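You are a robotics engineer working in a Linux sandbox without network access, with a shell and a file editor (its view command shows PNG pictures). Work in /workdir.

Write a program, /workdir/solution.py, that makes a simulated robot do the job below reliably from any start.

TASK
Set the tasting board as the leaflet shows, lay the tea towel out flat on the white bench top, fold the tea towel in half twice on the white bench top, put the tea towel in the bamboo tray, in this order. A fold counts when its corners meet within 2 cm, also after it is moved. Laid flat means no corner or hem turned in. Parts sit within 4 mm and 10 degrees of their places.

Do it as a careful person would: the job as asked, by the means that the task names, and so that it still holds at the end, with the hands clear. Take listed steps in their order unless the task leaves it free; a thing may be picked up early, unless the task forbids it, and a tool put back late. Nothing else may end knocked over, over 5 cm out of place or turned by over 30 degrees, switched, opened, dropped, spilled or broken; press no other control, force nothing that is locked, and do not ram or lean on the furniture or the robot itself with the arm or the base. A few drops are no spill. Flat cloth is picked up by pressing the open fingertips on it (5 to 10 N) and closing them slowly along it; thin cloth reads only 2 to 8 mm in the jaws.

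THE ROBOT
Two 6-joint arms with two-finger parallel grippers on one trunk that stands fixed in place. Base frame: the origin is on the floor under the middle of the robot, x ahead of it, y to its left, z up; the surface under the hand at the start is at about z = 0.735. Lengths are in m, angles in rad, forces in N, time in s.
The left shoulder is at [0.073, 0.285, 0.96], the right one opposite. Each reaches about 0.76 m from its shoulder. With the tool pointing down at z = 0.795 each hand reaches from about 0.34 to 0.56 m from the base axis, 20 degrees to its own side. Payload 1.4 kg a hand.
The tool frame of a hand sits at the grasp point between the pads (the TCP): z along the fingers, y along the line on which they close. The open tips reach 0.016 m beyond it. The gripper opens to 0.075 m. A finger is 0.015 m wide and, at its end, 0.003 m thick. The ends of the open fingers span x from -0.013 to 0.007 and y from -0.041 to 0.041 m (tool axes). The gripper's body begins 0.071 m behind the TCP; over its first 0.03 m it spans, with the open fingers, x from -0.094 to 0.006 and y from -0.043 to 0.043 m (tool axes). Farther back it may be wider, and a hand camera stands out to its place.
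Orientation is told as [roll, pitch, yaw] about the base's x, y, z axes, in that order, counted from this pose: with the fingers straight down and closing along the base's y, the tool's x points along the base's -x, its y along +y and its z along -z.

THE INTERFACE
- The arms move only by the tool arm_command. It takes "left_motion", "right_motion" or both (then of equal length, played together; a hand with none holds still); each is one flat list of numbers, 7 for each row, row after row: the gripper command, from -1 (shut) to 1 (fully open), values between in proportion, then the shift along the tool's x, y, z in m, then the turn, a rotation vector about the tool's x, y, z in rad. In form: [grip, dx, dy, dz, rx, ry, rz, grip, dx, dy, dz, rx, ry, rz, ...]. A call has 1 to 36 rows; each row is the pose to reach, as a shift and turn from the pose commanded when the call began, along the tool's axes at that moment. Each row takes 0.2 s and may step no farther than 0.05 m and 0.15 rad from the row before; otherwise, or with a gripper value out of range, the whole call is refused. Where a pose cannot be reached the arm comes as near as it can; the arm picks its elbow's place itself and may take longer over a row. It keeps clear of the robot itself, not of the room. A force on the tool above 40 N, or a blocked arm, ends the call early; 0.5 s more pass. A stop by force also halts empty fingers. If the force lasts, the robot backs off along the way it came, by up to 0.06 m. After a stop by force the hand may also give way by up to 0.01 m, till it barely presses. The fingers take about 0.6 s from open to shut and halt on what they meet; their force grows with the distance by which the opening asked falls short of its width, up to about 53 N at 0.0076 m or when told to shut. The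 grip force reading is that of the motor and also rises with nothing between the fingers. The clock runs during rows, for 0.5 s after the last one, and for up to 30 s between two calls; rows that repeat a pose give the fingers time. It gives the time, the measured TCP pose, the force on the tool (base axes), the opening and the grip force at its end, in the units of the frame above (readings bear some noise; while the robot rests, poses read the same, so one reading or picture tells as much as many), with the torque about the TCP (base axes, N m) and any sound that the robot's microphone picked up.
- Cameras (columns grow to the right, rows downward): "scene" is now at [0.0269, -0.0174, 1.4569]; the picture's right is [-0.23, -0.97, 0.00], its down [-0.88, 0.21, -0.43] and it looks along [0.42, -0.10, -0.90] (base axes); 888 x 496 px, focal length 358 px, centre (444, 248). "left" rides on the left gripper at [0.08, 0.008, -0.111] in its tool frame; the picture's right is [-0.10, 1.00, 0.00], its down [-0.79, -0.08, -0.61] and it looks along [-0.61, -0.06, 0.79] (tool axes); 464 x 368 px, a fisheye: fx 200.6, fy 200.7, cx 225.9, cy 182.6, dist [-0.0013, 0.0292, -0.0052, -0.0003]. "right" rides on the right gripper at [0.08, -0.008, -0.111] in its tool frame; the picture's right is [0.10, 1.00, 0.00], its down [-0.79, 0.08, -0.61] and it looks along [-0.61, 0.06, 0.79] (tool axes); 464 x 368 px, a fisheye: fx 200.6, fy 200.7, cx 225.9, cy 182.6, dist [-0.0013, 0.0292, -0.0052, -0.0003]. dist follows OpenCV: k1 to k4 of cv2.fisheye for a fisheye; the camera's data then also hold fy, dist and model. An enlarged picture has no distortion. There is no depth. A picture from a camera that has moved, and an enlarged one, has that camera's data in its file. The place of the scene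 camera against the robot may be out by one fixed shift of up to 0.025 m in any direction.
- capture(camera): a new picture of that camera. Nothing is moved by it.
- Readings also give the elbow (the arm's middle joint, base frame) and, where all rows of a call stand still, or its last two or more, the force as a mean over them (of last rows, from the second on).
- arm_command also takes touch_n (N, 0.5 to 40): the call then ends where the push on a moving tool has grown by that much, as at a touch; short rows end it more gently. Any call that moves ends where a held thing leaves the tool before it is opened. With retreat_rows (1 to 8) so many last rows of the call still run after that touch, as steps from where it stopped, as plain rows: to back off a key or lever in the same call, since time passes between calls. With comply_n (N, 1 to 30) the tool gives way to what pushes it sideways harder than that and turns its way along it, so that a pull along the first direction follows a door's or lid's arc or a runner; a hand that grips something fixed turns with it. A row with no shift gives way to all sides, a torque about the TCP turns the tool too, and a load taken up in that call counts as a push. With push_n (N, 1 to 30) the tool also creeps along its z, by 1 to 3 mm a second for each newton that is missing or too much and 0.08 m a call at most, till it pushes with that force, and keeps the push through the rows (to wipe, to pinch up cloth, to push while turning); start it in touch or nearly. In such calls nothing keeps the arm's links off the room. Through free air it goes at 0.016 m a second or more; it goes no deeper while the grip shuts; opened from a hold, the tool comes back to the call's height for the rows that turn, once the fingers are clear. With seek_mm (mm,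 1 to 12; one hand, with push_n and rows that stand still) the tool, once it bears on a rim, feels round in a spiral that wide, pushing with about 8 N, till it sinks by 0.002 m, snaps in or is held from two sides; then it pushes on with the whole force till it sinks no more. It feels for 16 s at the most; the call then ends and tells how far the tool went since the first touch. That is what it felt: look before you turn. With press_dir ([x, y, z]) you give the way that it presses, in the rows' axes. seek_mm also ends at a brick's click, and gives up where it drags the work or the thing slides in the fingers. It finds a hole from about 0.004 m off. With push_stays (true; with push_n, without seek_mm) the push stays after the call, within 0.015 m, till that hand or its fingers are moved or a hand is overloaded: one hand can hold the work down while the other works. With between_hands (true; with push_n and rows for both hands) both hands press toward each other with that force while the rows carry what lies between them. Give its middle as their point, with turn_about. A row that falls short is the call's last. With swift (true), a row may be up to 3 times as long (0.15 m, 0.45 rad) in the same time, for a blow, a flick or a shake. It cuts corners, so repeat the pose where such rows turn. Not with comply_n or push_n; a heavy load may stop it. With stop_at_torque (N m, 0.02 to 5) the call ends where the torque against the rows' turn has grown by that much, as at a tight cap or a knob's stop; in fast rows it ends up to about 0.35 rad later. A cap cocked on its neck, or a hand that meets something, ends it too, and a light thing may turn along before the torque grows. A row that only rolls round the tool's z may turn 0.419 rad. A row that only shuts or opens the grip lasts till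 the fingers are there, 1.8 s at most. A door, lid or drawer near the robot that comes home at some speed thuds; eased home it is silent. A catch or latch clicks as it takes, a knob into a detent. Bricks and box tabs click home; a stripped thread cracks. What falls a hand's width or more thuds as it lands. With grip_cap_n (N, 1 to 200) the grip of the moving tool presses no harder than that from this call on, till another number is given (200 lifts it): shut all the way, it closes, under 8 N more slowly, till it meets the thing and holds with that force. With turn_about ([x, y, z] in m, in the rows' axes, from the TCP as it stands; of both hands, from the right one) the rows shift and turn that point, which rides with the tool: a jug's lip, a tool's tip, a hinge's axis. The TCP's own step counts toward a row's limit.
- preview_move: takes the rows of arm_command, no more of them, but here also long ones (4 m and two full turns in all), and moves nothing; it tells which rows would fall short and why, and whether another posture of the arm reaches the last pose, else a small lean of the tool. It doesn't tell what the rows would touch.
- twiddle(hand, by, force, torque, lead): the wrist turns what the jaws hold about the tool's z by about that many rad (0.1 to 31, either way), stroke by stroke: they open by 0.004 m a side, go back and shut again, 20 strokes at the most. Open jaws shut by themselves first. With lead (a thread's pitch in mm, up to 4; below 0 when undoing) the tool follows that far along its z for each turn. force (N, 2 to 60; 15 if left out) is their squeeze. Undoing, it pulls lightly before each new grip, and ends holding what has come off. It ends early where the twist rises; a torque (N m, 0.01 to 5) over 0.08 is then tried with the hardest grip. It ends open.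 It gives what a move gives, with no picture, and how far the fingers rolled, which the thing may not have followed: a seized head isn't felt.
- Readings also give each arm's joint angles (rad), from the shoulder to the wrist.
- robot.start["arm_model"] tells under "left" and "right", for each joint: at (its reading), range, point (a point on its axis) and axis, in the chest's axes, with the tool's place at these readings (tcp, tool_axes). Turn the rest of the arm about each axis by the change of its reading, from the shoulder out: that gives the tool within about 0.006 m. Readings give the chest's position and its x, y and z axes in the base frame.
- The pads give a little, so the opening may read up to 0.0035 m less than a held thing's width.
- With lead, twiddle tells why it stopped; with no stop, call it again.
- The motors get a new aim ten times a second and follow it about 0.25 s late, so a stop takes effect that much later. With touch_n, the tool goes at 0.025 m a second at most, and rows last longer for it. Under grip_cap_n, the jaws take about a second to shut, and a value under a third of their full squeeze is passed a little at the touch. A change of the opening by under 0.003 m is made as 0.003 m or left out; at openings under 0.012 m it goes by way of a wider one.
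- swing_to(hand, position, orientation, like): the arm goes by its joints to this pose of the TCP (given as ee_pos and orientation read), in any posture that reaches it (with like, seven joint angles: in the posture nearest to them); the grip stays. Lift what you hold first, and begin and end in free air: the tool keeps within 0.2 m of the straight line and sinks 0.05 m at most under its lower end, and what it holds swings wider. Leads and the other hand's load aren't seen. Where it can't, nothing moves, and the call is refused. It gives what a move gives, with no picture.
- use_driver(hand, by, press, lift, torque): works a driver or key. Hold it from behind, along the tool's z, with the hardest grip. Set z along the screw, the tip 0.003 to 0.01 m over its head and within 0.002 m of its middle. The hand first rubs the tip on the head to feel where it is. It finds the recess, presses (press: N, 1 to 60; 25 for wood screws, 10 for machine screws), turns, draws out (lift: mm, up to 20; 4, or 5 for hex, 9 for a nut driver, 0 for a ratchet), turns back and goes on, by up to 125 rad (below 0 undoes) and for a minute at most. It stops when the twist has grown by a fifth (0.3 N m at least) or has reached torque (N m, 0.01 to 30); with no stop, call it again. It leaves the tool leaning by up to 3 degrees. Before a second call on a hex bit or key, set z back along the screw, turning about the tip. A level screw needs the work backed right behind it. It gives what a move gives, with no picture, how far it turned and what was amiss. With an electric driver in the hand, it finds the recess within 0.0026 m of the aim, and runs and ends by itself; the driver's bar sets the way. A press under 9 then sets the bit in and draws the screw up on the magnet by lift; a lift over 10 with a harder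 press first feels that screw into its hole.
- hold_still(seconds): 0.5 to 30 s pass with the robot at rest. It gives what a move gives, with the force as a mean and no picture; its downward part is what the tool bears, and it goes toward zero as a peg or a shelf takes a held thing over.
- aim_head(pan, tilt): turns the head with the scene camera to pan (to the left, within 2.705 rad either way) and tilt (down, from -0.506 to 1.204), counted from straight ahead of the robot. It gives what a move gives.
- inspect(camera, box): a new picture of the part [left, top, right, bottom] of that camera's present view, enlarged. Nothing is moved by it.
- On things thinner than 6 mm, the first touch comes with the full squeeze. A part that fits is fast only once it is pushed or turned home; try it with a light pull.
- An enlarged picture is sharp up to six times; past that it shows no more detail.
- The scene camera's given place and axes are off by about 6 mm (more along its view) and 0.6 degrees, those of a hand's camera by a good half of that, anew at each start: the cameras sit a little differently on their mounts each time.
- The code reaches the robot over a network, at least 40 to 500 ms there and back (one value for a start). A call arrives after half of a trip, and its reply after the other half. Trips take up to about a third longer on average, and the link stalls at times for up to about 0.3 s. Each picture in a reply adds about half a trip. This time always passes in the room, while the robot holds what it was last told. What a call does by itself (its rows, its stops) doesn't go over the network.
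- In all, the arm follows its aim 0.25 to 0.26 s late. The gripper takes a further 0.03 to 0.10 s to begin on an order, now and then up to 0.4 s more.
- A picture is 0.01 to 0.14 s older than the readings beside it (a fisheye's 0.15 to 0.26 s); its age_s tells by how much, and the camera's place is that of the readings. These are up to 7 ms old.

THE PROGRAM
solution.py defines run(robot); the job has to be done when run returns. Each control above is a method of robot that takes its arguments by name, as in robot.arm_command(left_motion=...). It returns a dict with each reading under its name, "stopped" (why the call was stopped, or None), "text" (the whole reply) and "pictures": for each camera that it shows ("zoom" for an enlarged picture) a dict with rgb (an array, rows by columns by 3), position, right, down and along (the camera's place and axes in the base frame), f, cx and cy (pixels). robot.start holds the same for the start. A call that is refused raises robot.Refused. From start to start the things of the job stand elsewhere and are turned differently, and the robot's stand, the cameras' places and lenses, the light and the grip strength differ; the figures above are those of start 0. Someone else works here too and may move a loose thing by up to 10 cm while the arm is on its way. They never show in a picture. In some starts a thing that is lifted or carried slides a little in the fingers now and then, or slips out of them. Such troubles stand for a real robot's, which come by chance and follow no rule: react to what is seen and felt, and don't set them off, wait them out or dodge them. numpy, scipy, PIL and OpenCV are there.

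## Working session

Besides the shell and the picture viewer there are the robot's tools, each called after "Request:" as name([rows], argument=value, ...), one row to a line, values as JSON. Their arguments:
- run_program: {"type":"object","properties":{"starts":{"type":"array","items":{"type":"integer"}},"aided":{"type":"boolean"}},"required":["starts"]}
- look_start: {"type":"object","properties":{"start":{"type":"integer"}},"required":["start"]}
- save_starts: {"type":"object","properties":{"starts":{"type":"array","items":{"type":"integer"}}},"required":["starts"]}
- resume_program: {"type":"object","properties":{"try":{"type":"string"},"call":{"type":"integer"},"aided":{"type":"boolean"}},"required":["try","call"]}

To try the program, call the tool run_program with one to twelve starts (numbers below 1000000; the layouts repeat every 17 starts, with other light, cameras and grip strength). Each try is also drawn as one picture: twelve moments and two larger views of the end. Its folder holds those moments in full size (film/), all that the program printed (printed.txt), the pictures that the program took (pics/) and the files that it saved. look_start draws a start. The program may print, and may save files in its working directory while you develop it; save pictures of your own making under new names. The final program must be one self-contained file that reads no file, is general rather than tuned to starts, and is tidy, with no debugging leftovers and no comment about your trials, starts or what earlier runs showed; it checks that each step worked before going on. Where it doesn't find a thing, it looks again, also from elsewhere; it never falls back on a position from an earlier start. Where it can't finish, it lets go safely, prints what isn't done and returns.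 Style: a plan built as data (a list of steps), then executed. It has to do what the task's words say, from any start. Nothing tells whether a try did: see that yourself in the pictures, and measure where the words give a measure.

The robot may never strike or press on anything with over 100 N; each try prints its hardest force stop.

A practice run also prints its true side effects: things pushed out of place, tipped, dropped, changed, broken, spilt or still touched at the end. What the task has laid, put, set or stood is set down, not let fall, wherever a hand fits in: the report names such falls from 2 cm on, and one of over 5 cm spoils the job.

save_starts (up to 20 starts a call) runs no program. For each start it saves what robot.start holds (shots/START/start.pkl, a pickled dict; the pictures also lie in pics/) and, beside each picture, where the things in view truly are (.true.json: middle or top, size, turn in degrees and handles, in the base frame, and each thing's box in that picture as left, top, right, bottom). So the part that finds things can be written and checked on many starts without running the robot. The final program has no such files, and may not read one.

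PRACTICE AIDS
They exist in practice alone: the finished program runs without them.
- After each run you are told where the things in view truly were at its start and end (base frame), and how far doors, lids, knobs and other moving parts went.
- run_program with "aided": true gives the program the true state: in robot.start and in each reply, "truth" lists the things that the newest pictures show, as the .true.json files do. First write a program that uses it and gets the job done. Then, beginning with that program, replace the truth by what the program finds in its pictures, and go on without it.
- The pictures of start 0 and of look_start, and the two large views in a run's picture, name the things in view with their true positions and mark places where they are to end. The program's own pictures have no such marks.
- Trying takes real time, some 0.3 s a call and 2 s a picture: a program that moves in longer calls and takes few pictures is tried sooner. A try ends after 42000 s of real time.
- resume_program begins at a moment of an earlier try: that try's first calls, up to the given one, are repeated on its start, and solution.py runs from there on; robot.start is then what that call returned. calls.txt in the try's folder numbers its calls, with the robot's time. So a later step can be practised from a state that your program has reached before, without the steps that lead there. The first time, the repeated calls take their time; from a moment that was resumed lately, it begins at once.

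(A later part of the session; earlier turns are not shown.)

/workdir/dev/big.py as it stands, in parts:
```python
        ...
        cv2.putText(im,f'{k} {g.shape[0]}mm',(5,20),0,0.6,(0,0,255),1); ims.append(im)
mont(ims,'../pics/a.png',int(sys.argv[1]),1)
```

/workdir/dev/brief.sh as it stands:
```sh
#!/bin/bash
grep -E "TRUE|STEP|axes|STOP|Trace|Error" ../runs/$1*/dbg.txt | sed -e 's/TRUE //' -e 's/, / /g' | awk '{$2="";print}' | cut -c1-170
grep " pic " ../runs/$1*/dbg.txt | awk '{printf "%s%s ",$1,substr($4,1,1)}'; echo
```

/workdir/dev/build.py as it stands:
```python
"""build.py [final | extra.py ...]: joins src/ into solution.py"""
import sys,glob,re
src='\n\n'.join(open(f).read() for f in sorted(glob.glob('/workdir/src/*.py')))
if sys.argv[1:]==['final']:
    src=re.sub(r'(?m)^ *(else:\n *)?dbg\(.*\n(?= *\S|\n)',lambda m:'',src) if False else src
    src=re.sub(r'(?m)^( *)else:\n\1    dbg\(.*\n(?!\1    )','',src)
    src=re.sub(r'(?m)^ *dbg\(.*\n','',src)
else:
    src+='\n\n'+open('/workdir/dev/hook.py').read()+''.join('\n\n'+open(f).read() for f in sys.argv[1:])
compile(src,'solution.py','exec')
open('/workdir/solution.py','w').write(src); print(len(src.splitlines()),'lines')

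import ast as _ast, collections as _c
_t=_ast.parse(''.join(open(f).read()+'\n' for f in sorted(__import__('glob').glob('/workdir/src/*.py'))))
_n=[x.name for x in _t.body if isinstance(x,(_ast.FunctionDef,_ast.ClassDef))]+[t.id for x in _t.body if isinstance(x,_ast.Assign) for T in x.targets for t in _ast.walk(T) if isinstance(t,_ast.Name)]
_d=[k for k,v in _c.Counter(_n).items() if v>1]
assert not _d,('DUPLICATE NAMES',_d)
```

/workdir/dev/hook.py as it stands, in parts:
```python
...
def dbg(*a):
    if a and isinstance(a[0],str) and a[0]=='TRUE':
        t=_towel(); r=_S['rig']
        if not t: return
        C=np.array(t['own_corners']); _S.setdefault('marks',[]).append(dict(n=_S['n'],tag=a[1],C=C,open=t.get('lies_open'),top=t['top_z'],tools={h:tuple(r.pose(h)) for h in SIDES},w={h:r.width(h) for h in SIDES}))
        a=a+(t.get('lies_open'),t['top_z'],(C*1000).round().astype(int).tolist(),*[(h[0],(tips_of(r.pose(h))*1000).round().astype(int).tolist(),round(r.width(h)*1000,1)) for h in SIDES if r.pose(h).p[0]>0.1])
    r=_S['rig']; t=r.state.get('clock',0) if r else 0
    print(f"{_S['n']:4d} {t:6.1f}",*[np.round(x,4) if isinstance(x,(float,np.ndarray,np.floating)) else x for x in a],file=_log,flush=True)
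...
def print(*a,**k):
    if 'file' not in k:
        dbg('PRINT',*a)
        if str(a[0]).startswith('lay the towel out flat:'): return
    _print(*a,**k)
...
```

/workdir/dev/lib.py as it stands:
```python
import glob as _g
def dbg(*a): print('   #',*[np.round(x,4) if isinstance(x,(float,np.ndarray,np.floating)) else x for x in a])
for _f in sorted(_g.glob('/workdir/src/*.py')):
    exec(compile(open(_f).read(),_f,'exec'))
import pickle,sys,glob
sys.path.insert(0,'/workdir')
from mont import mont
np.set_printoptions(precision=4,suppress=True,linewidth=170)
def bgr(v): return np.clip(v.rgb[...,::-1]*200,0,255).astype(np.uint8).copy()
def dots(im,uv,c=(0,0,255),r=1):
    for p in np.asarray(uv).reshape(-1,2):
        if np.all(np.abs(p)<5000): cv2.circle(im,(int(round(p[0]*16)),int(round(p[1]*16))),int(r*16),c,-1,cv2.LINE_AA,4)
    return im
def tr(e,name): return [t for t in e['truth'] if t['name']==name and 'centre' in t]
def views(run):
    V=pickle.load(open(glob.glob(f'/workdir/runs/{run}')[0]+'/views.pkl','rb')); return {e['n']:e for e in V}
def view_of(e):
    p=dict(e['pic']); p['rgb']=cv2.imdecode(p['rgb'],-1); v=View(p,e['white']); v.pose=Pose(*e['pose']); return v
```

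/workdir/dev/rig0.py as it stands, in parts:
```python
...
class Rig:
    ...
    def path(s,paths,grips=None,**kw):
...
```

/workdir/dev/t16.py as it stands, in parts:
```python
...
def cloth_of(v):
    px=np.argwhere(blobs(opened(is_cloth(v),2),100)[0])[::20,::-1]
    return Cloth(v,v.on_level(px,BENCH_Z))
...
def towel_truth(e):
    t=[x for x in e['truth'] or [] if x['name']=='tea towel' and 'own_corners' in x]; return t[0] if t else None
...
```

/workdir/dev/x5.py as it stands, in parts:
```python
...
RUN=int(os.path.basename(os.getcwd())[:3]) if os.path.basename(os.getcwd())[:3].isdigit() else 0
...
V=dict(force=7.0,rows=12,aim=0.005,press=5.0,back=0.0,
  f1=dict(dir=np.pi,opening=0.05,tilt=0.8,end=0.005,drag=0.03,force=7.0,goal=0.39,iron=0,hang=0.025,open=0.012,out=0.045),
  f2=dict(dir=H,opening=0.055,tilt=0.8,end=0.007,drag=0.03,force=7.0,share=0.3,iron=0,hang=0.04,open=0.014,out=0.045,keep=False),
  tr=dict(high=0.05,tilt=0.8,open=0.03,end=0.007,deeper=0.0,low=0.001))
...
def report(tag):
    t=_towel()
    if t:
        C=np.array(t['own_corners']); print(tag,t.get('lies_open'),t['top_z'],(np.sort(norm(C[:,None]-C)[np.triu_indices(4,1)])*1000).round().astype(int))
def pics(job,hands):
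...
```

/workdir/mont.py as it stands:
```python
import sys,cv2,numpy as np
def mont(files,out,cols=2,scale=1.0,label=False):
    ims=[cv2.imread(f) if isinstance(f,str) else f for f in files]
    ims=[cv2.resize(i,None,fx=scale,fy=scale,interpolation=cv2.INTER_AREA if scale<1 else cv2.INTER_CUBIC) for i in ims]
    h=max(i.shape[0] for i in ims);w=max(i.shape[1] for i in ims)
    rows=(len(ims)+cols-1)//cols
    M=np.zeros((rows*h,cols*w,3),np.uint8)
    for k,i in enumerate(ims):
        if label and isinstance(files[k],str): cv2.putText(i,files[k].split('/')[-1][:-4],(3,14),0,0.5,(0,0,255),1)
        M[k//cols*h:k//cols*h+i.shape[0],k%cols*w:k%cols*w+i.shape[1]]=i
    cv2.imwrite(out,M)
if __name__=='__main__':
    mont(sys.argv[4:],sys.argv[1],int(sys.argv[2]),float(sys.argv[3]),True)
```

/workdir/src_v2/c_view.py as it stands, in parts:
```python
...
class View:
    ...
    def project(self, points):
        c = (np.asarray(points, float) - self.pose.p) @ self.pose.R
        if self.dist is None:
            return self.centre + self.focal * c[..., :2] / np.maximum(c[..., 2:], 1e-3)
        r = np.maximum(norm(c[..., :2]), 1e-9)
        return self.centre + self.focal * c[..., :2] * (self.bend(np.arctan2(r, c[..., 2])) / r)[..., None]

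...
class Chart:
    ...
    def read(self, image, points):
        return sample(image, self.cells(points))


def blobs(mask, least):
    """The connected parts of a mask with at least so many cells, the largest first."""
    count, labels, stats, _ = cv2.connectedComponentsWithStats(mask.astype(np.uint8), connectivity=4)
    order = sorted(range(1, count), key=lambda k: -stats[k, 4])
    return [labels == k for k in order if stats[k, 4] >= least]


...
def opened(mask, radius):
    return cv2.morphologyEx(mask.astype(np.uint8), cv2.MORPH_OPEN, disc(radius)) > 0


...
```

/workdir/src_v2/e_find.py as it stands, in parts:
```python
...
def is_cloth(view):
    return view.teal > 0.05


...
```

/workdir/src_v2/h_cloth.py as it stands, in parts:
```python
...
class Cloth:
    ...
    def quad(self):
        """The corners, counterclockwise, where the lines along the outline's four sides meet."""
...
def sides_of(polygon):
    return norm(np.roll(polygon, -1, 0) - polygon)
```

Request:
resume_program(try="021_start198", call=738, aided=true)

```text
start 198: the program ran to its end; ended at 1268 s after 75 calls; force stops 0; side effects: none; picture: runs/023_start198/film.png
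truly, at the start (base frame, m): tasting board middle [0.561, -0.282, 0.743], turned 75.0 degrees; clay teapot middle [0.396, -0.295, 0.759], turned -88.0 degrees; teapot lid middle [0.477, -0.469, 0.748], turned -117.0 degrees; tasting cup middle [0.311, -0.306, 0.752], turned 6.0 degrees; tasting cup middle [0.36, -0.142, 0.752], turned 50.0 degrees; tasting cup middle [0.314, -0.404, 0.752], turned 152.0 degrees; tea towel middle [0.496, 0.007, 0.751], its own corners [[0.495, 0.127, 0.736], [0.472, 0.019, 0.736], [0.547, -0.096, 0.736], [0.538, 0.072, 0.736]], 30% lying open; white bench top top [0.62, -0.01, 0.735], turned -90.0 degrees; bamboo tray top [0.46, 0.325, 0.739], turned -90.0 degrees; bamboo tray middle [0.46, 0.325, 0.746], turned -90.0 degrees; dosing cup middle [0.47, -0.85, 0.754], turned -90.0 degrees; dosing cup middle [0.54, -0.86, 0.754], turned -90.0 degrees
truly, at the end (base frame, m): tasting board middle [0.561, -0.282, 0.743], turned 75.0 degrees; clay teapot middle [0.527, -0.273, 0.769], turned 75.0 degrees; teapot lid middle [0.528, -0.273, 0.799], turned -53.0 degrees; tasting cup middle [0.618, -0.23, 0.762], turned 156.0 degrees; tasting cup middle [0.601, -0.294, 0.762], turned 44.0 degrees; tasting cup middle [0.583, -0.357, 0.762], turned -173.0 degrees; tea towel middle [0.461, 0.329, 0.745], its own corners [[0.533, 0.263, 0.747], [0.515, 0.248, 0.745], [0.541, 0.263, 0.742], [0.524, 0.262, 0.74]], 26% lying open; white bench top top [0.62, -0.01, 0.735], turned -90.0 degrees; bamboo tray top [0.46, 0.325, 0.739], turned -90.0 degrees
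run 23 {'f2': {'opening': 0.068, 'force': 11, 'share': 0.5}}
fold2 0.26 0.763 [15 22 26 29 37 40]
tray 0.26 0.773 [ 9 11 17 17 24 30]
real 279 clock 1263.8 calls 75
```

Request:
resume_program(try="021_start198", call=738, aided=true)

```text
start 198: the program ran to its end; ended at 1241 s after 62 calls; force stops 0; side effects: none; picture: runs/024_start198/film.png
truly, at the start (base frame, m): tasting board middle [0.561, -0.282, 0.743], turned 75.0 degrees; clay teapot middle [0.396, -0.295, 0.759], turned -88.0 degrees; teapot lid middle [0.477, -0.469, 0.748], turned -117.0 degrees; tasting cup middle [0.311, -0.306, 0.752], turned 6.0 degrees; tasting cup middle [0.36, -0.142, 0.752], turned 50.0 degrees; tasting cup middle [0.314, -0.404, 0.752], turned 152.0 degrees; tea towel middle [0.496, 0.007, 0.751], its own corners [[0.495, 0.127, 0.736], [0.472, 0.019, 0.736], [0.547, -0.096, 0.736], [0.538, 0.072, 0.736]], 30% lying open; white bench top top [0.62, -0.01, 0.735], turned -90.0 degrees; bamboo tray top [0.46, 0.325, 0.739], turned -90.0 degrees; bamboo tray middle [0.46, 0.325, 0.746], turned -90.0 degrees; dosing cup middle [0.47, -0.85, 0.754], turned -90.0 degrees; dosing cup middle [0.54, -0.86, 0.754], turned -90.0 degrees
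truly, at the end (base frame, m): tasting board middle [0.561, -0.282, 0.743], turned 75.0 degrees; clay teapot middle [0.527, -0.273, 0.769], turned 75.0 degrees; teapot lid middle [0.528, -0.273, 0.799], turned -53.0 degrees; tasting cup middle [0.618, -0.23, 0.762], turned 156.0 degrees; tasting cup middle [0.601, -0.294, 0.762], turned 44.0 degrees; tasting cup middle [0.583, -0.357, 0.762], turned -173.0 degrees; tea towel middle [0.48, 0.321, 0.745], its own corners [[0.581, 0.304, 0.763], [0.556, 0.26, 0.747], [0.563, 0.261, 0.748], [0.553, 0.279, 0.741]], 29% lying open; white bench top top [0.62, -0.01, 0.735], turned -90.0 degrees; bamboo tray top [0.46, 0.325, 0.739], turned -90.0 degrees
run 24 {'f2': {'opening': 0.068, 'force': 11, 'share': 0.32, 'keep': True}}
fold2 0.26 0.767 [16 37 39 46 46 61]
tray 0.29 0.765 [ 7 20 22 44 49 53]
real 195 clock 1236.9 calls 62
```

```bash
cd /workdir/dev; for r in 022 023 024; do ./brief.sh $r | grep -vE "lifted|opened|STEP|look2"; done
```

```text
16  look 0.5 0.76 [[513 -111 736] [499 -117 736] [518 175 738] [506 174 741]]
29  pressed 0.49 0.761 [[515 -112 736] [500 -118 736] [518 175 738] [506 174 741]] ('l' [504 29 738] 68.4)
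31  shut 0.44 0.766 [[551 -77 736] [538 -88 736] [549 128 737] [537 132 741]] ('l' [507 24 737] 4.7)
33  hung 0.16 0.909 [[559 27 789] [531 10 777] [550 18 779] [536 22 773]] ('l' [502 32 883] 4.4)
38  laid 0.26 0.769 [[599 22 736] [499 -10 746] [565 1 736] [542 -2 737]] ('l' [528 103 743] 4.4)
40  axes [0.35 -0.67 -0.66]
43  out 0.26 0.765 [[600 22 736] [499 -11 745] [565 0 736] [542 -3 737]] ('l' [533 157 750] 13.8)
49  round 0.26 0.767 [[597 14 736] [495 -18 744] [562 -8 736] [538 -10 737]] ('l' [531 97 747] 29.6)
53  shut 0.26 0.765 [[603 24 736] [497 -15 745] [563 -5 736] [539 -7 736]] ('l' [532 112 740] 1.8)
56  rim 0.25 0.8 [[614 247 736] [530 172 744] [586 206 738] [569 198 740]] ('l' [526 295 790] 1.8)
59  laid 0.28 0.777 [[618 320 736] [534 246 748] [588 278 756] [571 271 760]] ('l' [526 376 752] 1.8)
64  out 0.28 0.777 [[618 319 736] [534 246 747] [588 277 756] [571 271 760]] ('l' [526 377 764] 14.3)
75  look 0.28 0.777 [[618 319 736] [534 246 747] [588 277 756] [571 271 760]]
35l 40l 45l 47s 51l 55l 58l 61l 66l 
16  look 0.5 0.76 [[513 -111 736] [499 -117 736] [518 175 738] [506 174 741]]
29  pressed 0.49 0.76 [[510 -109 736] [495 -115 736] [518 174 738] [506 174 741]] ('l' [449 33 738] 68.4)
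31  shut 0.4 0.771 [[501 -89 736] [487 -96 736] [507 152 738] [493 151 741]] ('l' [449 30 738] 4.9)
33  hung 0.08 0.91 [[517 19 767] [493 13 755] [512 41 763] [503 40 767]] ('l' [452 34 882] 3.1)
38  laid 0.25 0.768 [[519 -15 736] [499 -24 736] [530 -6 736] [512 14 736]] ('l' [479 104 743] 3.1)
40  axes [0.09 -0.7 -0.71]
43  out 0.26 0.763 [[518 -16 738] [498 -25 736] [530 -7 736] [512 12 736]] ('l' [486 159 751] 14.3)
49  round 0.25 0.763 [[518 -17 738] [498 -26 736] [530 -8 736] [512 12 736]] ('l' [480 97 746] 30.4)
53  shut 0.25 0.764 [[520 -12 739] [500 -24 736] [530 -6 736] [513 13 736]] ('l' [482 108 745] 2.9)
56  rim 0.24 0.806 [[535 192 753] [517 179 745] [542 196 745] [524 194 746]] ('l' [476 297 790] 2.9)
59  laid 0.25 0.772 [[532 262 747] [515 248 745] [541 263 742] [524 262 740]] ('l' [472 373 753] 2.9)
64  out 0.25 0.774 [[532 261 747] [515 248 745] [541 263 742] [524 262 740]] ('l' [474 372 766] 14.3)
75  look 0.26 0.773 [[533 263 747] [515 248 745] [541 263 742] [524 262 740]]
35l 40l 45l 47s 51l 55l 58l 61l 66l 
16  look 0.5 0.76 [[513 -111 736] [499 -117 736] [518 175 738] [506 174 741]]
29  pressed 0.49 0.76 [[514 -108 736] [500 -114 736] [518 175 738] [506 174 741]] ('l' [478 31 739] 68.4)
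31  shut 0.42 0.765 [[541 -68 736] [516 -98 736] [535 144 739] [529 121 739]] ('l' [479 25 737] 3.9)
33  hung 0.12 0.906 [[555 -13 816] [535 7 763] [538 45 758] [531 55 779]] ('l' [478 33 882] 3.9)
38  laid 0.26 0.767 [[580 28 736] [545 -22 737] [558 -12 738] [543 24 736]] ('l' [505 104 743] 3.9)
40  axes [0.22 -0.69 -0.69]
43  rim 0.24 0.805 [[583 243 751] [563 194 745] [570 199 742] [553 206 748]] ('l' [503 297 788] 3.9)
46  laid 0.27 0.775 [[581 304 762] [556 259 747] [563 261 748] [553 279 741]] ('l' [501 377 748] 3.9)
51  out 0.27 0.786 [[580 304 763] [556 260 747] [563 261 748] [553 279 741]] ('l' [501 378 763] 13.8)
62  look 0.29 0.765 [[581 304 763] [556 260 747] [563 261 748] [553 279 741]]
35l 40l 42s 45l 48l 53l 
```

```bash
cd /workdir/dev; cat > raw.py <<'E'
from lib import *
# raw.py cols width run:n,n   pictures cropped to the towel, true corners as small dots
ims=[]; W=int(sys.argv[2])
for a in sys.argv[3:]:
    run,ns=a.split(':'); V=views(run+'*')
    for n in ns.split(','):
        k=min(V,key=lambda k:abs(k-int(n))); e=V[k]; v=view_of(e); im=np.clip(v.rgb[...,::-1]*300,0,255).astype(np.uint8)
        px=np.argwhere(blobs(opened(is_cloth(v),2),50)[0]); lo,hi=px.min(0),px.max(0); c=(lo+hi)/2; r=(hi-lo).max()/2+12; s=W/2/r
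        M=np.array([[s,0,W/2-s*c[1]],[0,s,W/2-s*c[0]]]); im=cv2.warpAffine(im,M,(W,W),flags=cv2.INTER_CUBIC)
        t=[x for x in e['truth'] or [] if x['name']=='tea towel' and 'own_corners' in x]
        if t:
            for i,p in enumerate(v.project(t[0]['own_corners'])):
                p=M@[*p,1]
                if np.abs(p).max()<3000: cv2.circle(im,(int(p[0]),int(p[1])),2,(0,0,255),-1); cv2.putText(im,'ABCD'[i],(int(p[0])+4,int(p[1])-4),0,.45,(0,0,255),1)
        cv2.putText(im,f"{run} {k} {e['cam']}",(3,14),0,.55,(0,0,255),1); ims.append(im)
mont(ims,'../pics/a.png',int(sys.argv[1]),1)
E
python3 raw.py 4 450 023:16,35,40,47,58,75 022:47 024:62
```

```text
(no output)
```

View /workdir/pics/a.png

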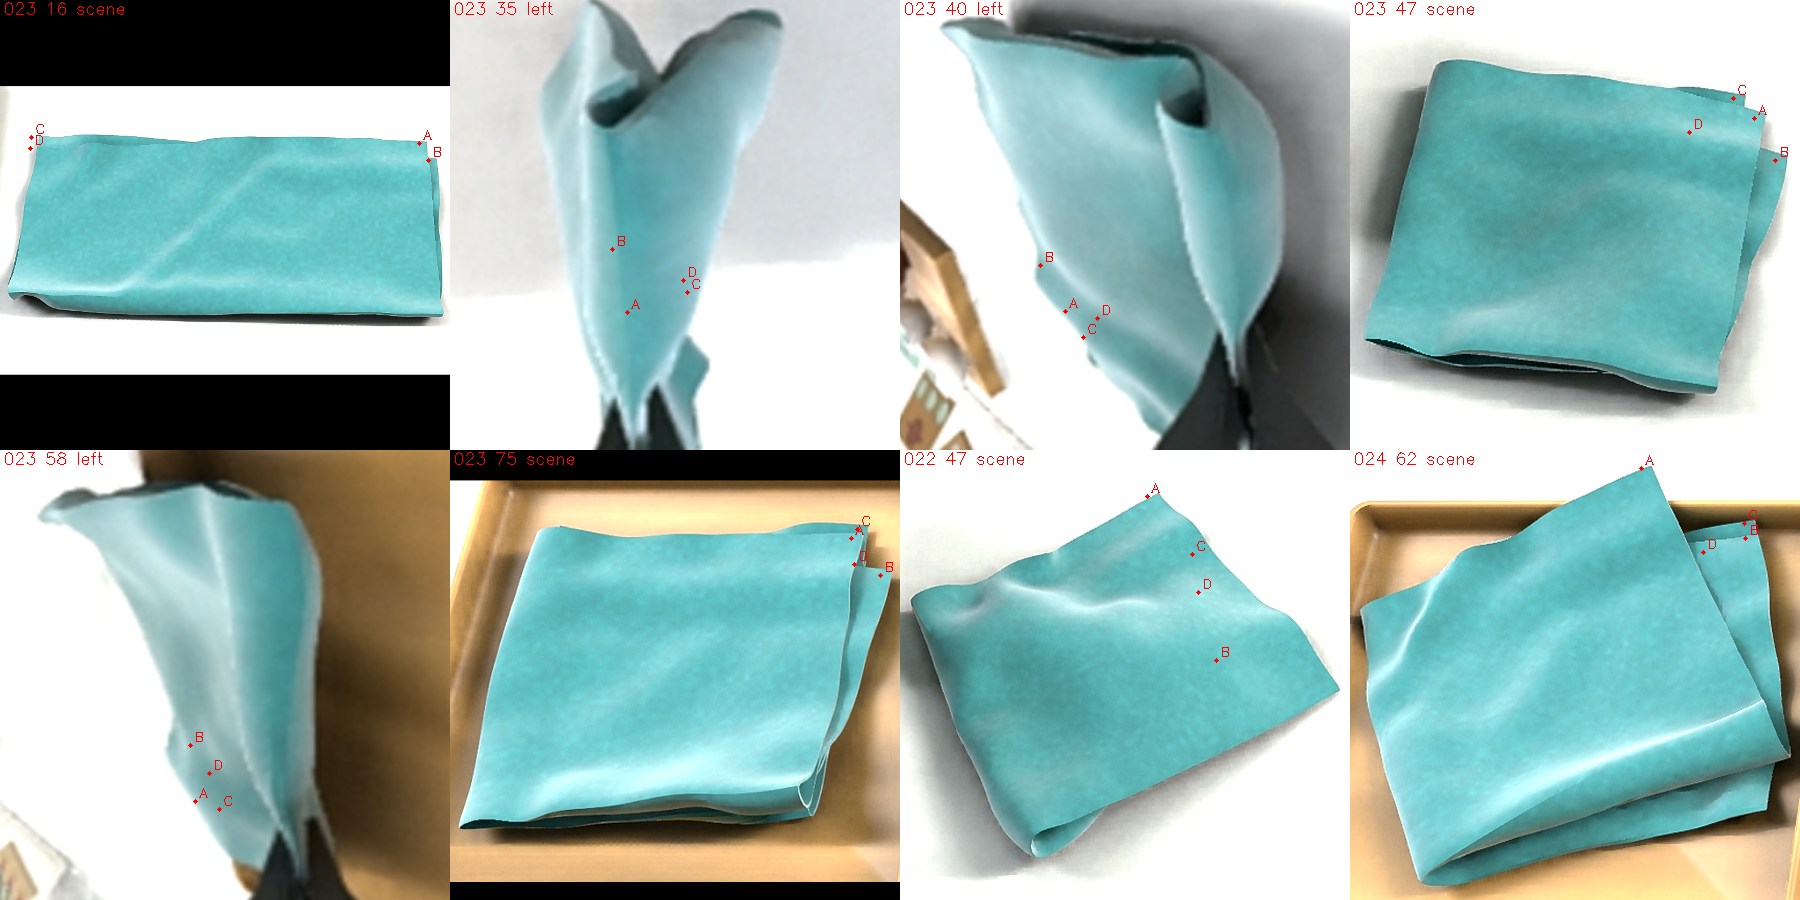

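```bash
cd /workdir/dev
cat > t22.py <<'E'
from t16 import *
prof=[]
for d in sorted(glob.glob('/workdir/runs/01[468]_*')):
    try: V=views(os.path.basename(d)) if (os:=__import__('os')) else 0
    except Exception: continue
    L=[int(l.split()[0]) for l in open(d+'/dbg.txt') if 'TRUE look' in l]; last=None
    for k in L:
        t=towel_truth(V[k]) if k in V else None
        if not t or t['lies_open']<0.94: continue
        C=np.array(t['own_corners'])
        if last is not None and np.abs(C-last).max()<0.002: continue
        last=C; c=cloth_of(view_of(V[k])); q=c.quad()
        if np.ptp(sides_of(q))>0.025 or sides_of(q).min()<0.27: continue
        s=np.linspace(0,1,290); a,b=np.meshgrid(s,s,indexing='ij'); P=((1-a)*(1-b))[...,None]*q[0]+(a*(1-b))[...,None]*q[1]+(a*b)[...,None]*q[2]+((1-a)*b)[...,None]*q[3]
        S=c.chart.read(c.shade,P)
        for ax in (0,1):
            T=S if ax==0 else S.T
            g=ndimage.gaussian_filter(T,(1.6,8),order=(1,0))[:,20:-20]; p=np.abs(g).mean(1); p[:10]=p[10]; p[-10:]=p[-11]; p=p-ndimage.gaussian_filter1d(p,12); prof.append(p/p.std())
prof=np.array(prof); s=np.linspace(0,1,290); print(len(prof))
for N in range(8,30):
    z=prof@np.exp(2j*np.pi*N*s)/290; print(N,'%.3f %.3f'%(np.abs(z).mean(),z.real.mean()),end=' | ')
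E
python3 t22.py
```

```text
68
8 0.138 0.070 | 9 0.136 0.041 | 10 0.127 -0.005 | 11 0.123 0.049 | 12 0.116 0.024 | 13 0.109 -0.018 | 14 0.117 -0.041 | 15 0.124 -0.058 | 16 0.124 -0.068 | 17 0.111 -0.014 | 18 0.121 -0.047 | 19 0.108 -0.033 | 20 0.149 0.085 | 21 0.091 0.031 | 22 0.088 0.013 | 23 0.079 -0.014 | 24 0.072 -0.008 | 25 0.074 -0.003 | 26 0.069 0.005 | 27 0.071 -0.006 | 28 0.066 -0.002 | 29 0.062 0.009 | 
```

```bash
cd /workdir/dev
cat > variants4.py <<'E'
_s=dict(steps=('fold2','tray'),hands=('left',)); _f=dict(opening=0.071,force=11,share=0.47)
VARIANTS={25:dict(f1=dict(opening=0.043),f2=_f),26:dict(f1=dict(opening=0.071),f2=dict(_f,drag=0.06)),27:dict(f1=dict(opening=0.043),f2=dict(_f,opening=0.044)),28:dict(f1=dict(opening=0.071),f2=dict(_f,drag=0.06))}
VARIANT=VARIANTS.get(RUN,{})
for _k,_x in VARIANT.items():
    if isinstance(_x,dict): V[_k].update(_x)
    else: V[_k]=_x
VARIANT={k:x for k,x in VARIANT.items() if isinstance(x,dict)}
E
python3 build.py x5.py
```

```text
2452 lines
```

Request:
resume_program(try="018_start198", call=677, aided=true)

```text
start 198: the program ran to its end; ended at 1239 s after 127 calls; force stops 0; side effects: none; picture: runs/025_start198/film.png
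truly, at the start (base frame, m): tasting board middle [0.561, -0.282, 0.743], turned 75.0 degrees; clay teapot middle [0.396, -0.295, 0.759], turned -88.0 degrees; teapot lid middle [0.477, -0.469, 0.748], turned -117.0 degrees; tasting cup middle [0.311, -0.306, 0.752], turned 6.0 degrees; tasting cup middle [0.36, -0.142, 0.752], turned 50.0 degrees; tasting cup middle [0.314, -0.404, 0.752], turned 152.0 degrees; tea towel middle [0.496, 0.007, 0.751], its own corners [[0.495, 0.127, 0.736], [0.472, 0.019, 0.736], [0.547, -0.096, 0.736], [0.538, 0.072, 0.736]], 30% lying open; white bench top top [0.62, -0.01, 0.735], turned -90.0 degrees; bamboo tray top [0.46, 0.325, 0.739], turned -90.0 degrees; bamboo tray middle [0.46, 0.325, 0.746], turned -90.0 degrees; dosing cup middle [0.47, -0.85, 0.754], turned -90.0 degrees; dosing cup middle [0.54, -0.86, 0.754], turned -90.0 degrees
truly, at the end (base frame, m): tasting board middle [0.561, -0.282, 0.743], turned 75.0 degrees; clay teapot middle [0.527, -0.273, 0.769], turned 75.0 degrees; teapot lid middle [0.528, -0.273, 0.799], turned -53.0 degrees; tasting cup middle [0.618, -0.23, 0.762], turned 156.0 degrees; tasting cup middle [0.601, -0.294, 0.762], turned 44.0 degrees; tasting cup middle [0.583, -0.357, 0.762], turned -173.0 degrees; tea towel middle [0.466, 0.317, 0.746], its own corners [[0.547, 0.269, 0.746], [0.531, 0.24, 0.742], [0.544, 0.244, 0.74], [0.533, 0.266, 0.74]], 27% lying open; white bench top top [0.62, -0.01, 0.735], turned -90.0 degrees; bamboo tray top [0.46, 0.325, 0.739], turned -90.0 degrees
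run 25 {'f1': {'opening': 0.043}, 'f2': {'opening': 0.071, 'force': 11, 'share': 0.47}}
fold1 0.52 0.751 [  5  31 287 292 292 297]
fold2 0.27 0.765 [15 16 20 25 32 32]
tray 0.27 0.766 [14 16 25 26 26 33]
real 395 clock 1234.5 calls 127
```

Request:
resume_program(try="018_start198", call=677, aided=true)

```text
start 198: the program ran to its end; ended at 1250 s after 129 calls; force stops 0; side effects: none; picture: runs/026_start198/film.png
truly, at the start (base frame, m): tasting board middle [0.561, -0.282, 0.743], turned 75.0 degrees; clay teapot middle [0.396, -0.295, 0.759], turned -88.0 degrees; teapot lid middle [0.477, -0.469, 0.748], turned -117.0 degrees; tasting cup middle [0.311, -0.306, 0.752], turned 6.0 degrees; tasting cup middle [0.36, -0.142, 0.752], turned 50.0 degrees; tasting cup middle [0.314, -0.404, 0.752], turned 152.0 degrees; tea towel middle [0.496, 0.007, 0.751], its own corners [[0.495, 0.127, 0.736], [0.472, 0.019, 0.736], [0.547, -0.096, 0.736], [0.538, 0.072, 0.736]], 30% lying open; white bench top top [0.62, -0.01, 0.735], turned -90.0 degrees; bamboo tray top [0.46, 0.325, 0.739], turned -90.0 degrees; bamboo tray middle [0.46, 0.325, 0.746], turned -90.0 degrees; dosing cup middle [0.47, -0.85, 0.754], turned -90.0 degrees; dosing cup middle [0.54, -0.86, 0.754], turned -90.0 degrees
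truly, at the end (base frame, m): tasting board middle [0.561, -0.282, 0.743], turned 75.0 degrees; clay teapot middle [0.527, -0.273, 0.769], turned 75.0 degrees; teapot lid middle [0.528, -0.273, 0.799], turned -53.0 degrees; tasting cup middle [0.618, -0.23, 0.762], turned 156.0 degrees; tasting cup middle [0.601, -0.294, 0.762], turned 44.0 degrees; tasting cup middle [0.583, -0.357, 0.762], turned -173.0 degrees; tea towel middle [0.471, 0.303, 0.745], its own corners [[0.545, 0.244, 0.747], [0.532, 0.222, 0.757], [0.563, 0.26, 0.75], [0.539, 0.246, 0.74]], 29% lying open; white bench top top [0.62, -0.01, 0.735], turned -90.0 degrees; bamboo tray top [0.46, 0.325, 0.739], turned -90.0 degrees
run 26 {'f1': {'opening': 0.071}, 'f2': {'opening': 0.071, 'force': 11, 'share': 0.47, 'drag': 0.06}}
fold1 0.51 0.752 [  1  19 290 290 292 292]
fold2 0.28 0.76 [ 22  35  57  80  94 110]
tray 0.29 0.762 [ 9 24 27 30 30 50]
real 375 clock 1245.2 calls 129
```

Request:
resume_program(try="016_start184", call=705, aided=true)

```text
start 184: the program ran to its end; ended at 1191 s after 123 calls; force stops 0; side effects: none; picture: runs/027_start184/film.png
truly, at the start (base frame, m): tasting board middle [0.514, -0.411, 0.743], turned -87.0 degrees; clay teapot middle [0.366, -0.133, 0.759], turned 106.0 degrees; teapot lid middle [0.382, -0.469, 0.748], turned -164.0 degrees; tasting cup middle [0.366, -0.242, 0.752], turned -98.0 degrees; tasting cup middle [0.279, -0.293, 0.752], turned 46.0 degrees; tasting cup middle [0.383, -0.358, 0.752], turned 170.0 degrees; tea towel middle [0.512, -0.002, 0.751], its own corners [[0.503, 0.116, 0.736], [0.467, 0.011, 0.736], [0.57, -0.088, 0.736], [0.57, 0.045, 0.736]], 29% lying open; white bench top top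 [0.57, -0.01, 0.735], turned -90.0 degrees; bamboo tray top [0.41, 0.325, 0.739], turned -90.0 degrees; bamboo tray middle [0.41, 0.325, 0.746], turned -90.0 degrees
truly, at the end (base frame, m): tasting board middle [0.514, -0.411, 0.743], turned -87.0 degrees; clay teapot middle [0.55, -0.41, 0.769], turned -87.0 degrees; teapot lid middle [0.55, -0.407, 0.799], turned 59.0 degrees; tasting cup middle [0.476, -0.413, 0.762], turned 124.0 degrees; tasting cup middle [0.478, -0.481, 0.762], turned 8.0 degrees; tasting cup middle [0.47, -0.345, 0.762], turned 142.0 degrees; tea towel middle [0.424, 0.324, 0.745], its own corners [[0.497, 0.254, 0.742], [0.498, 0.26, 0.74], [0.495, 0.263, 0.752], [0.464, 0.28, 0.752]], 26% lying open; white bench top top [0.57, -0.01, 0.735], turned -90.0 degrees; bamboo tray top [0.41, 0.325, 0.739], turned -90.0 degrees
run 27 {'f1': {'opening': 0.043}, 'f2': {'opening': 0.044, 'force': 11, 'share': 0.47}}
fold1 0.5 0.748 [  3   9 286 286 287 287]
fold2 0.26 0.758 [10 21 22 25 36 37]
tray 0.26 0.76 [ 6 13 14 35 41 43]
real 403 clock 1187.3 calls 123
```

Request:
resume_program(try="016_start184", call=705, aided=true)

```text
start 184: the program ran to its end; ended at 1193 s after 123 calls; force stops 0; side effects: none; picture: runs/028_start184/film.png
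truly, at the start (base frame, m): tasting board middle [0.514, -0.411, 0.743], turned -87.0 degrees; clay teapot middle [0.366, -0.133, 0.759], turned 106.0 degrees; teapot lid middle [0.382, -0.469, 0.748], turned -164.0 degrees; tasting cup middle [0.366, -0.242, 0.752], turned -98.0 degrees; tasting cup middle [0.279, -0.293, 0.752], turned 46.0 degrees; tasting cup middle [0.383, -0.358, 0.752], turned 170.0 degrees; tea towel middle [0.512, -0.002, 0.751], its own corners [[0.503, 0.116, 0.736], [0.467, 0.011, 0.736], [0.57, -0.088, 0.736], [0.57, 0.045, 0.736]], 29% lying open; white bench top top [0.57, -0.01, 0.735], turned -90.0 degrees; bamboo tray top [0.41, 0.325, 0.739], turned -90.0 degrees; bamboo tray middle [0.41, 0.325, 0.746], turned -90.0 degrees
truly, at the end (base frame, m): tasting board middle [0.514, -0.411, 0.743], turned -87.0 degrees; clay teapot middle [0.55, -0.41, 0.769], turned -87.0 degrees; teapot lid middle [0.55, -0.407, 0.799], turned 59.0 degrees; tasting cup middle [0.476, -0.413, 0.762], turned 124.0 degrees; tasting cup middle [0.478, -0.481, 0.762], turned 8.0 degrees; tasting cup middle [0.47, -0.345, 0.762], turned 142.0 degrees; tea towel middle [0.423, 0.325, 0.743], its own corners [[0.502, 0.264, 0.742], [0.506, 0.268, 0.74], [0.501, 0.269, 0.746], [0.464, 0.259, 0.757]], 27% lying open; white bench top top [0.57, -0.01, 0.735], turned -90.0 degrees; bamboo tray top [0.41, 0.325, 0.739], turned -90.0 degrees
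run 28 {'f1': {'opening': 0.071}, 'f2': {'opening': 0.071, 'force': 11, 'share': 0.47, 'drag': 0.06}}
fold1 0.5 0.75 [  4  42 278 281 284 287]
fold2 0.26 0.76 [ 6  9 15 40 43 50]
tray 0.27 0.757 [ 6  6  8 40 41 46]
real 411 clock 1188.5 calls 123
```

```bash
cd /workdir/dev; for r in 025 026 027 028; do ./brief.sh $r | grep -vE "lifted|opened|STEP|look2|axes|out|round|rim"; done
```

```text
20  look 0.98 0.748 [[597 -120 736] [311 -110 736] [315 183 737] [599 165 736]]
37  pressed 0.98 0.748 [[598 -119 736] [310 -110 736] [315 183 737] [599 165 736]] ('l' [462 166 738] 42.4) ('r' [452 -114 737] 42.6)
38  STOP stopped in row 10 (left hand): the held thing left the tool; the commanded pose ('l' [0.465 0.165 0.756] [1.3 -1.0 -0.5]) ('r' [0.456 -0.116 0.755] [-4.2 -3.5 1.
40  shut 0.88 0.753 [[582 -121 736] [322 -110 736] [326 185 736] [581 171 736]] ('l' [464 163 738] 2.1) ('r' [457 -113 737] 1.8)
42  hung 0.15 0.892 [[463 -109 745] [442 -111 747] [434 179 736] [469 177 764]] ('l' [456 165 881] 2.1) ('r' [458 -112 881] 1.8)
49  laid 0.51 0.751 [[514 -112 737] [512 -118 736] [531 174 744] [501 180 736]] ('l' [387 164 739] 2.1) ('r' [389 -110 738] 1.8)
68  look 0.52 0.751 [[514 -112 737] [512 -117 736] [531 174 744] [502 180 736]]
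74  look 0.52 0.751 [[514 -112 737] [512 -117 736] [531 174 744] [502 180 736]]
81  pressed 0.52 0.751 [[514 -112 737] [512 -118 736] [531 174 744] [502 180 736]] ('l' [457 26 739] 70.5)
83  shut 0.43 0.771 [[517 -92 738] [514 -105 736] [533 147 743] [504 150 737]] ('l' [461 21 738] 2.9)
85  hung 0.08 0.909 [[530 14 772] [514 17 741] [522 31 741] [512 29 764]] ('l' [458 29 881] 2.9)
90  laid 0.26 0.769 [[541 -16 742] [526 -43 738] [539 -34 736] [529 -10 736]] ('l' [475 93 742] 2.6)
105  shut 0.25 0.772 [[532 -12 741] [515 -40 737] [528 -33 736] [519 -9 736]] ('l' [473 88 744] 3.4)
111  laid 0.24 0.785 [[547 269 746] [531 240 742] [543 243 740] [533 266 740]] ('l' [474 361 748] 3.4)
127  look 0.27 0.766 [[547 269 746] [531 240 742] [544 244 740] [533 266 740]]
44r 46l 51r 53l 58r 60l 87l 92l 97l 99s 103l 107l 110l 113l 118l 
20  look 0.98 0.748 [[597 -120 736] [311 -110 736] [315 183 737] [599 165 736]]
34  pressed 0.98 0.748 [[596 -121 736] [310 -110 736] [315 183 737] [599 165 736]] ('l' [461 166 738] 69.4) ('r' [454 -113 737] 69.7)
36  shut 0.79 0.765 [[563 -125 736] [336 -107 736] [345 187 736] [576 169 736]] ('l' [461 166 738] 7.5) ('r' [455 -113 737] 2.3)
38  hung 0.11 0.885 [[442 -110 739] [441 -111 740] [452 180 736] [480 161 750]] ('l' [460 168 869] 7.3) ('r' [451 -115 861] 2.3)
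45  laid 0.5 0.757 [[497 -127 737] [496 -127 736] [528 161 738] [510 165 740]] ('l' [393 170 742] 2.1) ('r' [387 -115 738] 2.3)
64  look 0.51 0.752 [[497 -127 737] [496 -127 736] [528 161 738] [510 165 740]]
70  look 0.51 0.752 [[497 -127 737] [496 -127 736] [528 161 738] [510 165 740]]
83  pressed 0.5 0.752 [[497 -128 737] [497 -128 736] [528 160 738] [510 164 740]] ('l' [452 22 739] 71.2)
85  shut 0.4 0.771 [[501 -97 739] [501 -104 736] [532 126 738] [513 129 739]] ('l' [453 20 739] 3.9)
87  hung 0.08 0.913 [[521 3 769] [506 10 749] [536 39 780] [515 30 771]] ('l' [454 25 882] 3.6)
92  laid 0.26 0.782 [[530 -16 739] [516 -33 736] [556 8 741] [516 75 736]] ('l' [482 100 744] 3.6)
107  shut 0.28 0.764 [[528 -32 740] [512 -51 736] [553 -11 742] [513 58 736]] ('l' [486 100 745] 1.8)
113  laid 0.28 0.764 [[545 244 747] [532 222 757] [563 260 750] [539 247 740]] ('l' [478 369 753] 1.8)
129  look 0.29 0.762 [[545 244 747] [532 222 757] [563 260 750] [539 246 740]]
40r 42l 47r 49l 54r 56l 89l 94l 99l 101s 105l 109l 112l 115l 120l 
20  look 0.98 0.745 [[275 143 736] [559 142 736] [572 -138 736] [285 -143 736]]
34  pressed 0.98 0.745 [[275 143 736] [559 142 736] [573 -138 736] [285 -143 736]] ('l' [411 119 737] 42.9) ('r' [414 -159 736] 42.9)
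36  shut 0.89 0.751 [[294 146 736] [548 147 736] [556 -143 736] [301 -142 736]] ('l' [415 118 737] 2.3) ('r' [416 -159 736] 1.9)
38  hung 0.1 0.902 [[408 141 748] [428 142 751] [419 -146 754] [417 -140 765]] ('l' [414 120 881] 1.9) ('r' [412 -157 889] 1.9)
45  laid 0.49 0.753 [[519 149 737] [519 148 740] [528 -138 748] [519 -138 745]] ('l' [385 121 737] 2.3) ('r' [386 -159 742] 1.9)
64  look 0.5 0.748 [[519 149 737] [519 148 740] [528 -138 748] [519 -138 745]]
70  look 0.5 0.748 [[519 149 737] [519 148 740] [528 -138 748] [519 -138 745]]
77  pressed 0.5 0.748 [[519 149 737] [519 148 740] [528 -138 748] [519 -138 745]] ('l' [452 -13 737] 44.1)
79  shut 0.45 0.765 [[513 130 737] [511 127 738] [526 -129 748] [517 -129 744]] ('l' [454 -19 737] 3.8)
81  hung 0.11 0.911 [[532 27 776] [521 33 772] [533 -27 777] [508 -12 760]] ('l' [451 -14 891] 3.4)
86  laid 0.25 0.758 [[486 -23 736] [467 -13 736] [486 -24 745] [461 -2 754]] ('l' [421 82 738] 3.4)
101  shut 0.26 0.756 [[486 -30 736] [466 -20 736] [486 -28 745] [456 -8 752]] ('l' [419 81 740] 2.3)
107  laid 0.26 0.762 [[497 254 742] [498 260 740] [495 263 752] [464 280 752]] ('l' [422 365 750] 2.3)
123  look 0.26 0.76 [[497 254 742] [498 260 740] [495 263 752] [464 280 752]]
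40r 42l 47r 49l 54r 56l 83l 88l 93l 95s 99l 103l 106l 109l 114l 
20  look 0.98 0.745 [[275 143 736] [559 142 736] [572 -138 736] [285 -143 736]]
34  pressed 0.98 0.745 [[275 143 736] [559 142 736] [573 -138 736] [285 -143 736]] ('l' [412 117 738] 69.9) ('r' [412 -158 736] 69.9)
36  shut 0.79 0.765 [[312 145 736] [535 143 736] [541 -147 736] [313 -143 736]] ('l' [417 117 738] 2.3) ('r' [414 -158 736] 2.7)
38  hung 0.08 0.895 [[410 135 748] [413 138 750] [408 -149 756] [399 -144 779]] ('l' [413 119 866] 2.3) ('r' [416 -157 875] 2.7)
45  laid 0.47 0.761 [[507 139 737] [509 142 738] [508 -148 742] [469 -137 747]] ('l' [388 117 737] 2.3) ('r' [388 -156 745] 3.0)
64  look 0.5 0.75 [[508 139 736] [510 142 738] [509 -145 736] [470 -136 747]]
70  look 0.5 0.75 [[508 139 736] [510 142 738] [509 -145 736] [470 -136 747]]
77  pressed 0.49 0.75 [[508 138 736] [510 141 738] [510 -146 736] [472 -137 747]] ('l' [439 -23 738] 71.1)
79  shut 0.39 0.781 [[514 104 736] [514 106 738] [500 -126 736] [463 -112 747]] ('l' [443 -24 738] 3.0)
81  hung 0.08 0.905 [[509 -6 766] [503 -1 764] [509 -9 762] [468 -12 754]] ('l' [438 -20 878] 3.0)
86  laid 0.26 0.766 [[481 -11 737] [487 -4 736] [479 -17 737] [440 -15 747]] ('l' [420 82 738] 3.0)
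101  shut 0.26 0.764 [[479 -17 737] [485 -12 736] [479 -14 739] [440 -21 750]] ('l' [416 80 741] 3.4)
107  laid 0.26 0.778 [[501 264 742] [506 267 740] [501 269 745] [464 259 756]] ('l' [421 350 750] 3.4)
123  look 0.27 0.757 [[502 264 742] [506 268 740] [501 269 746] [464 259 757]]
40r 42l 47r 49l 54r 56l 83l 88l 93l 95s 99l 103l 106l 109l 114l 
```

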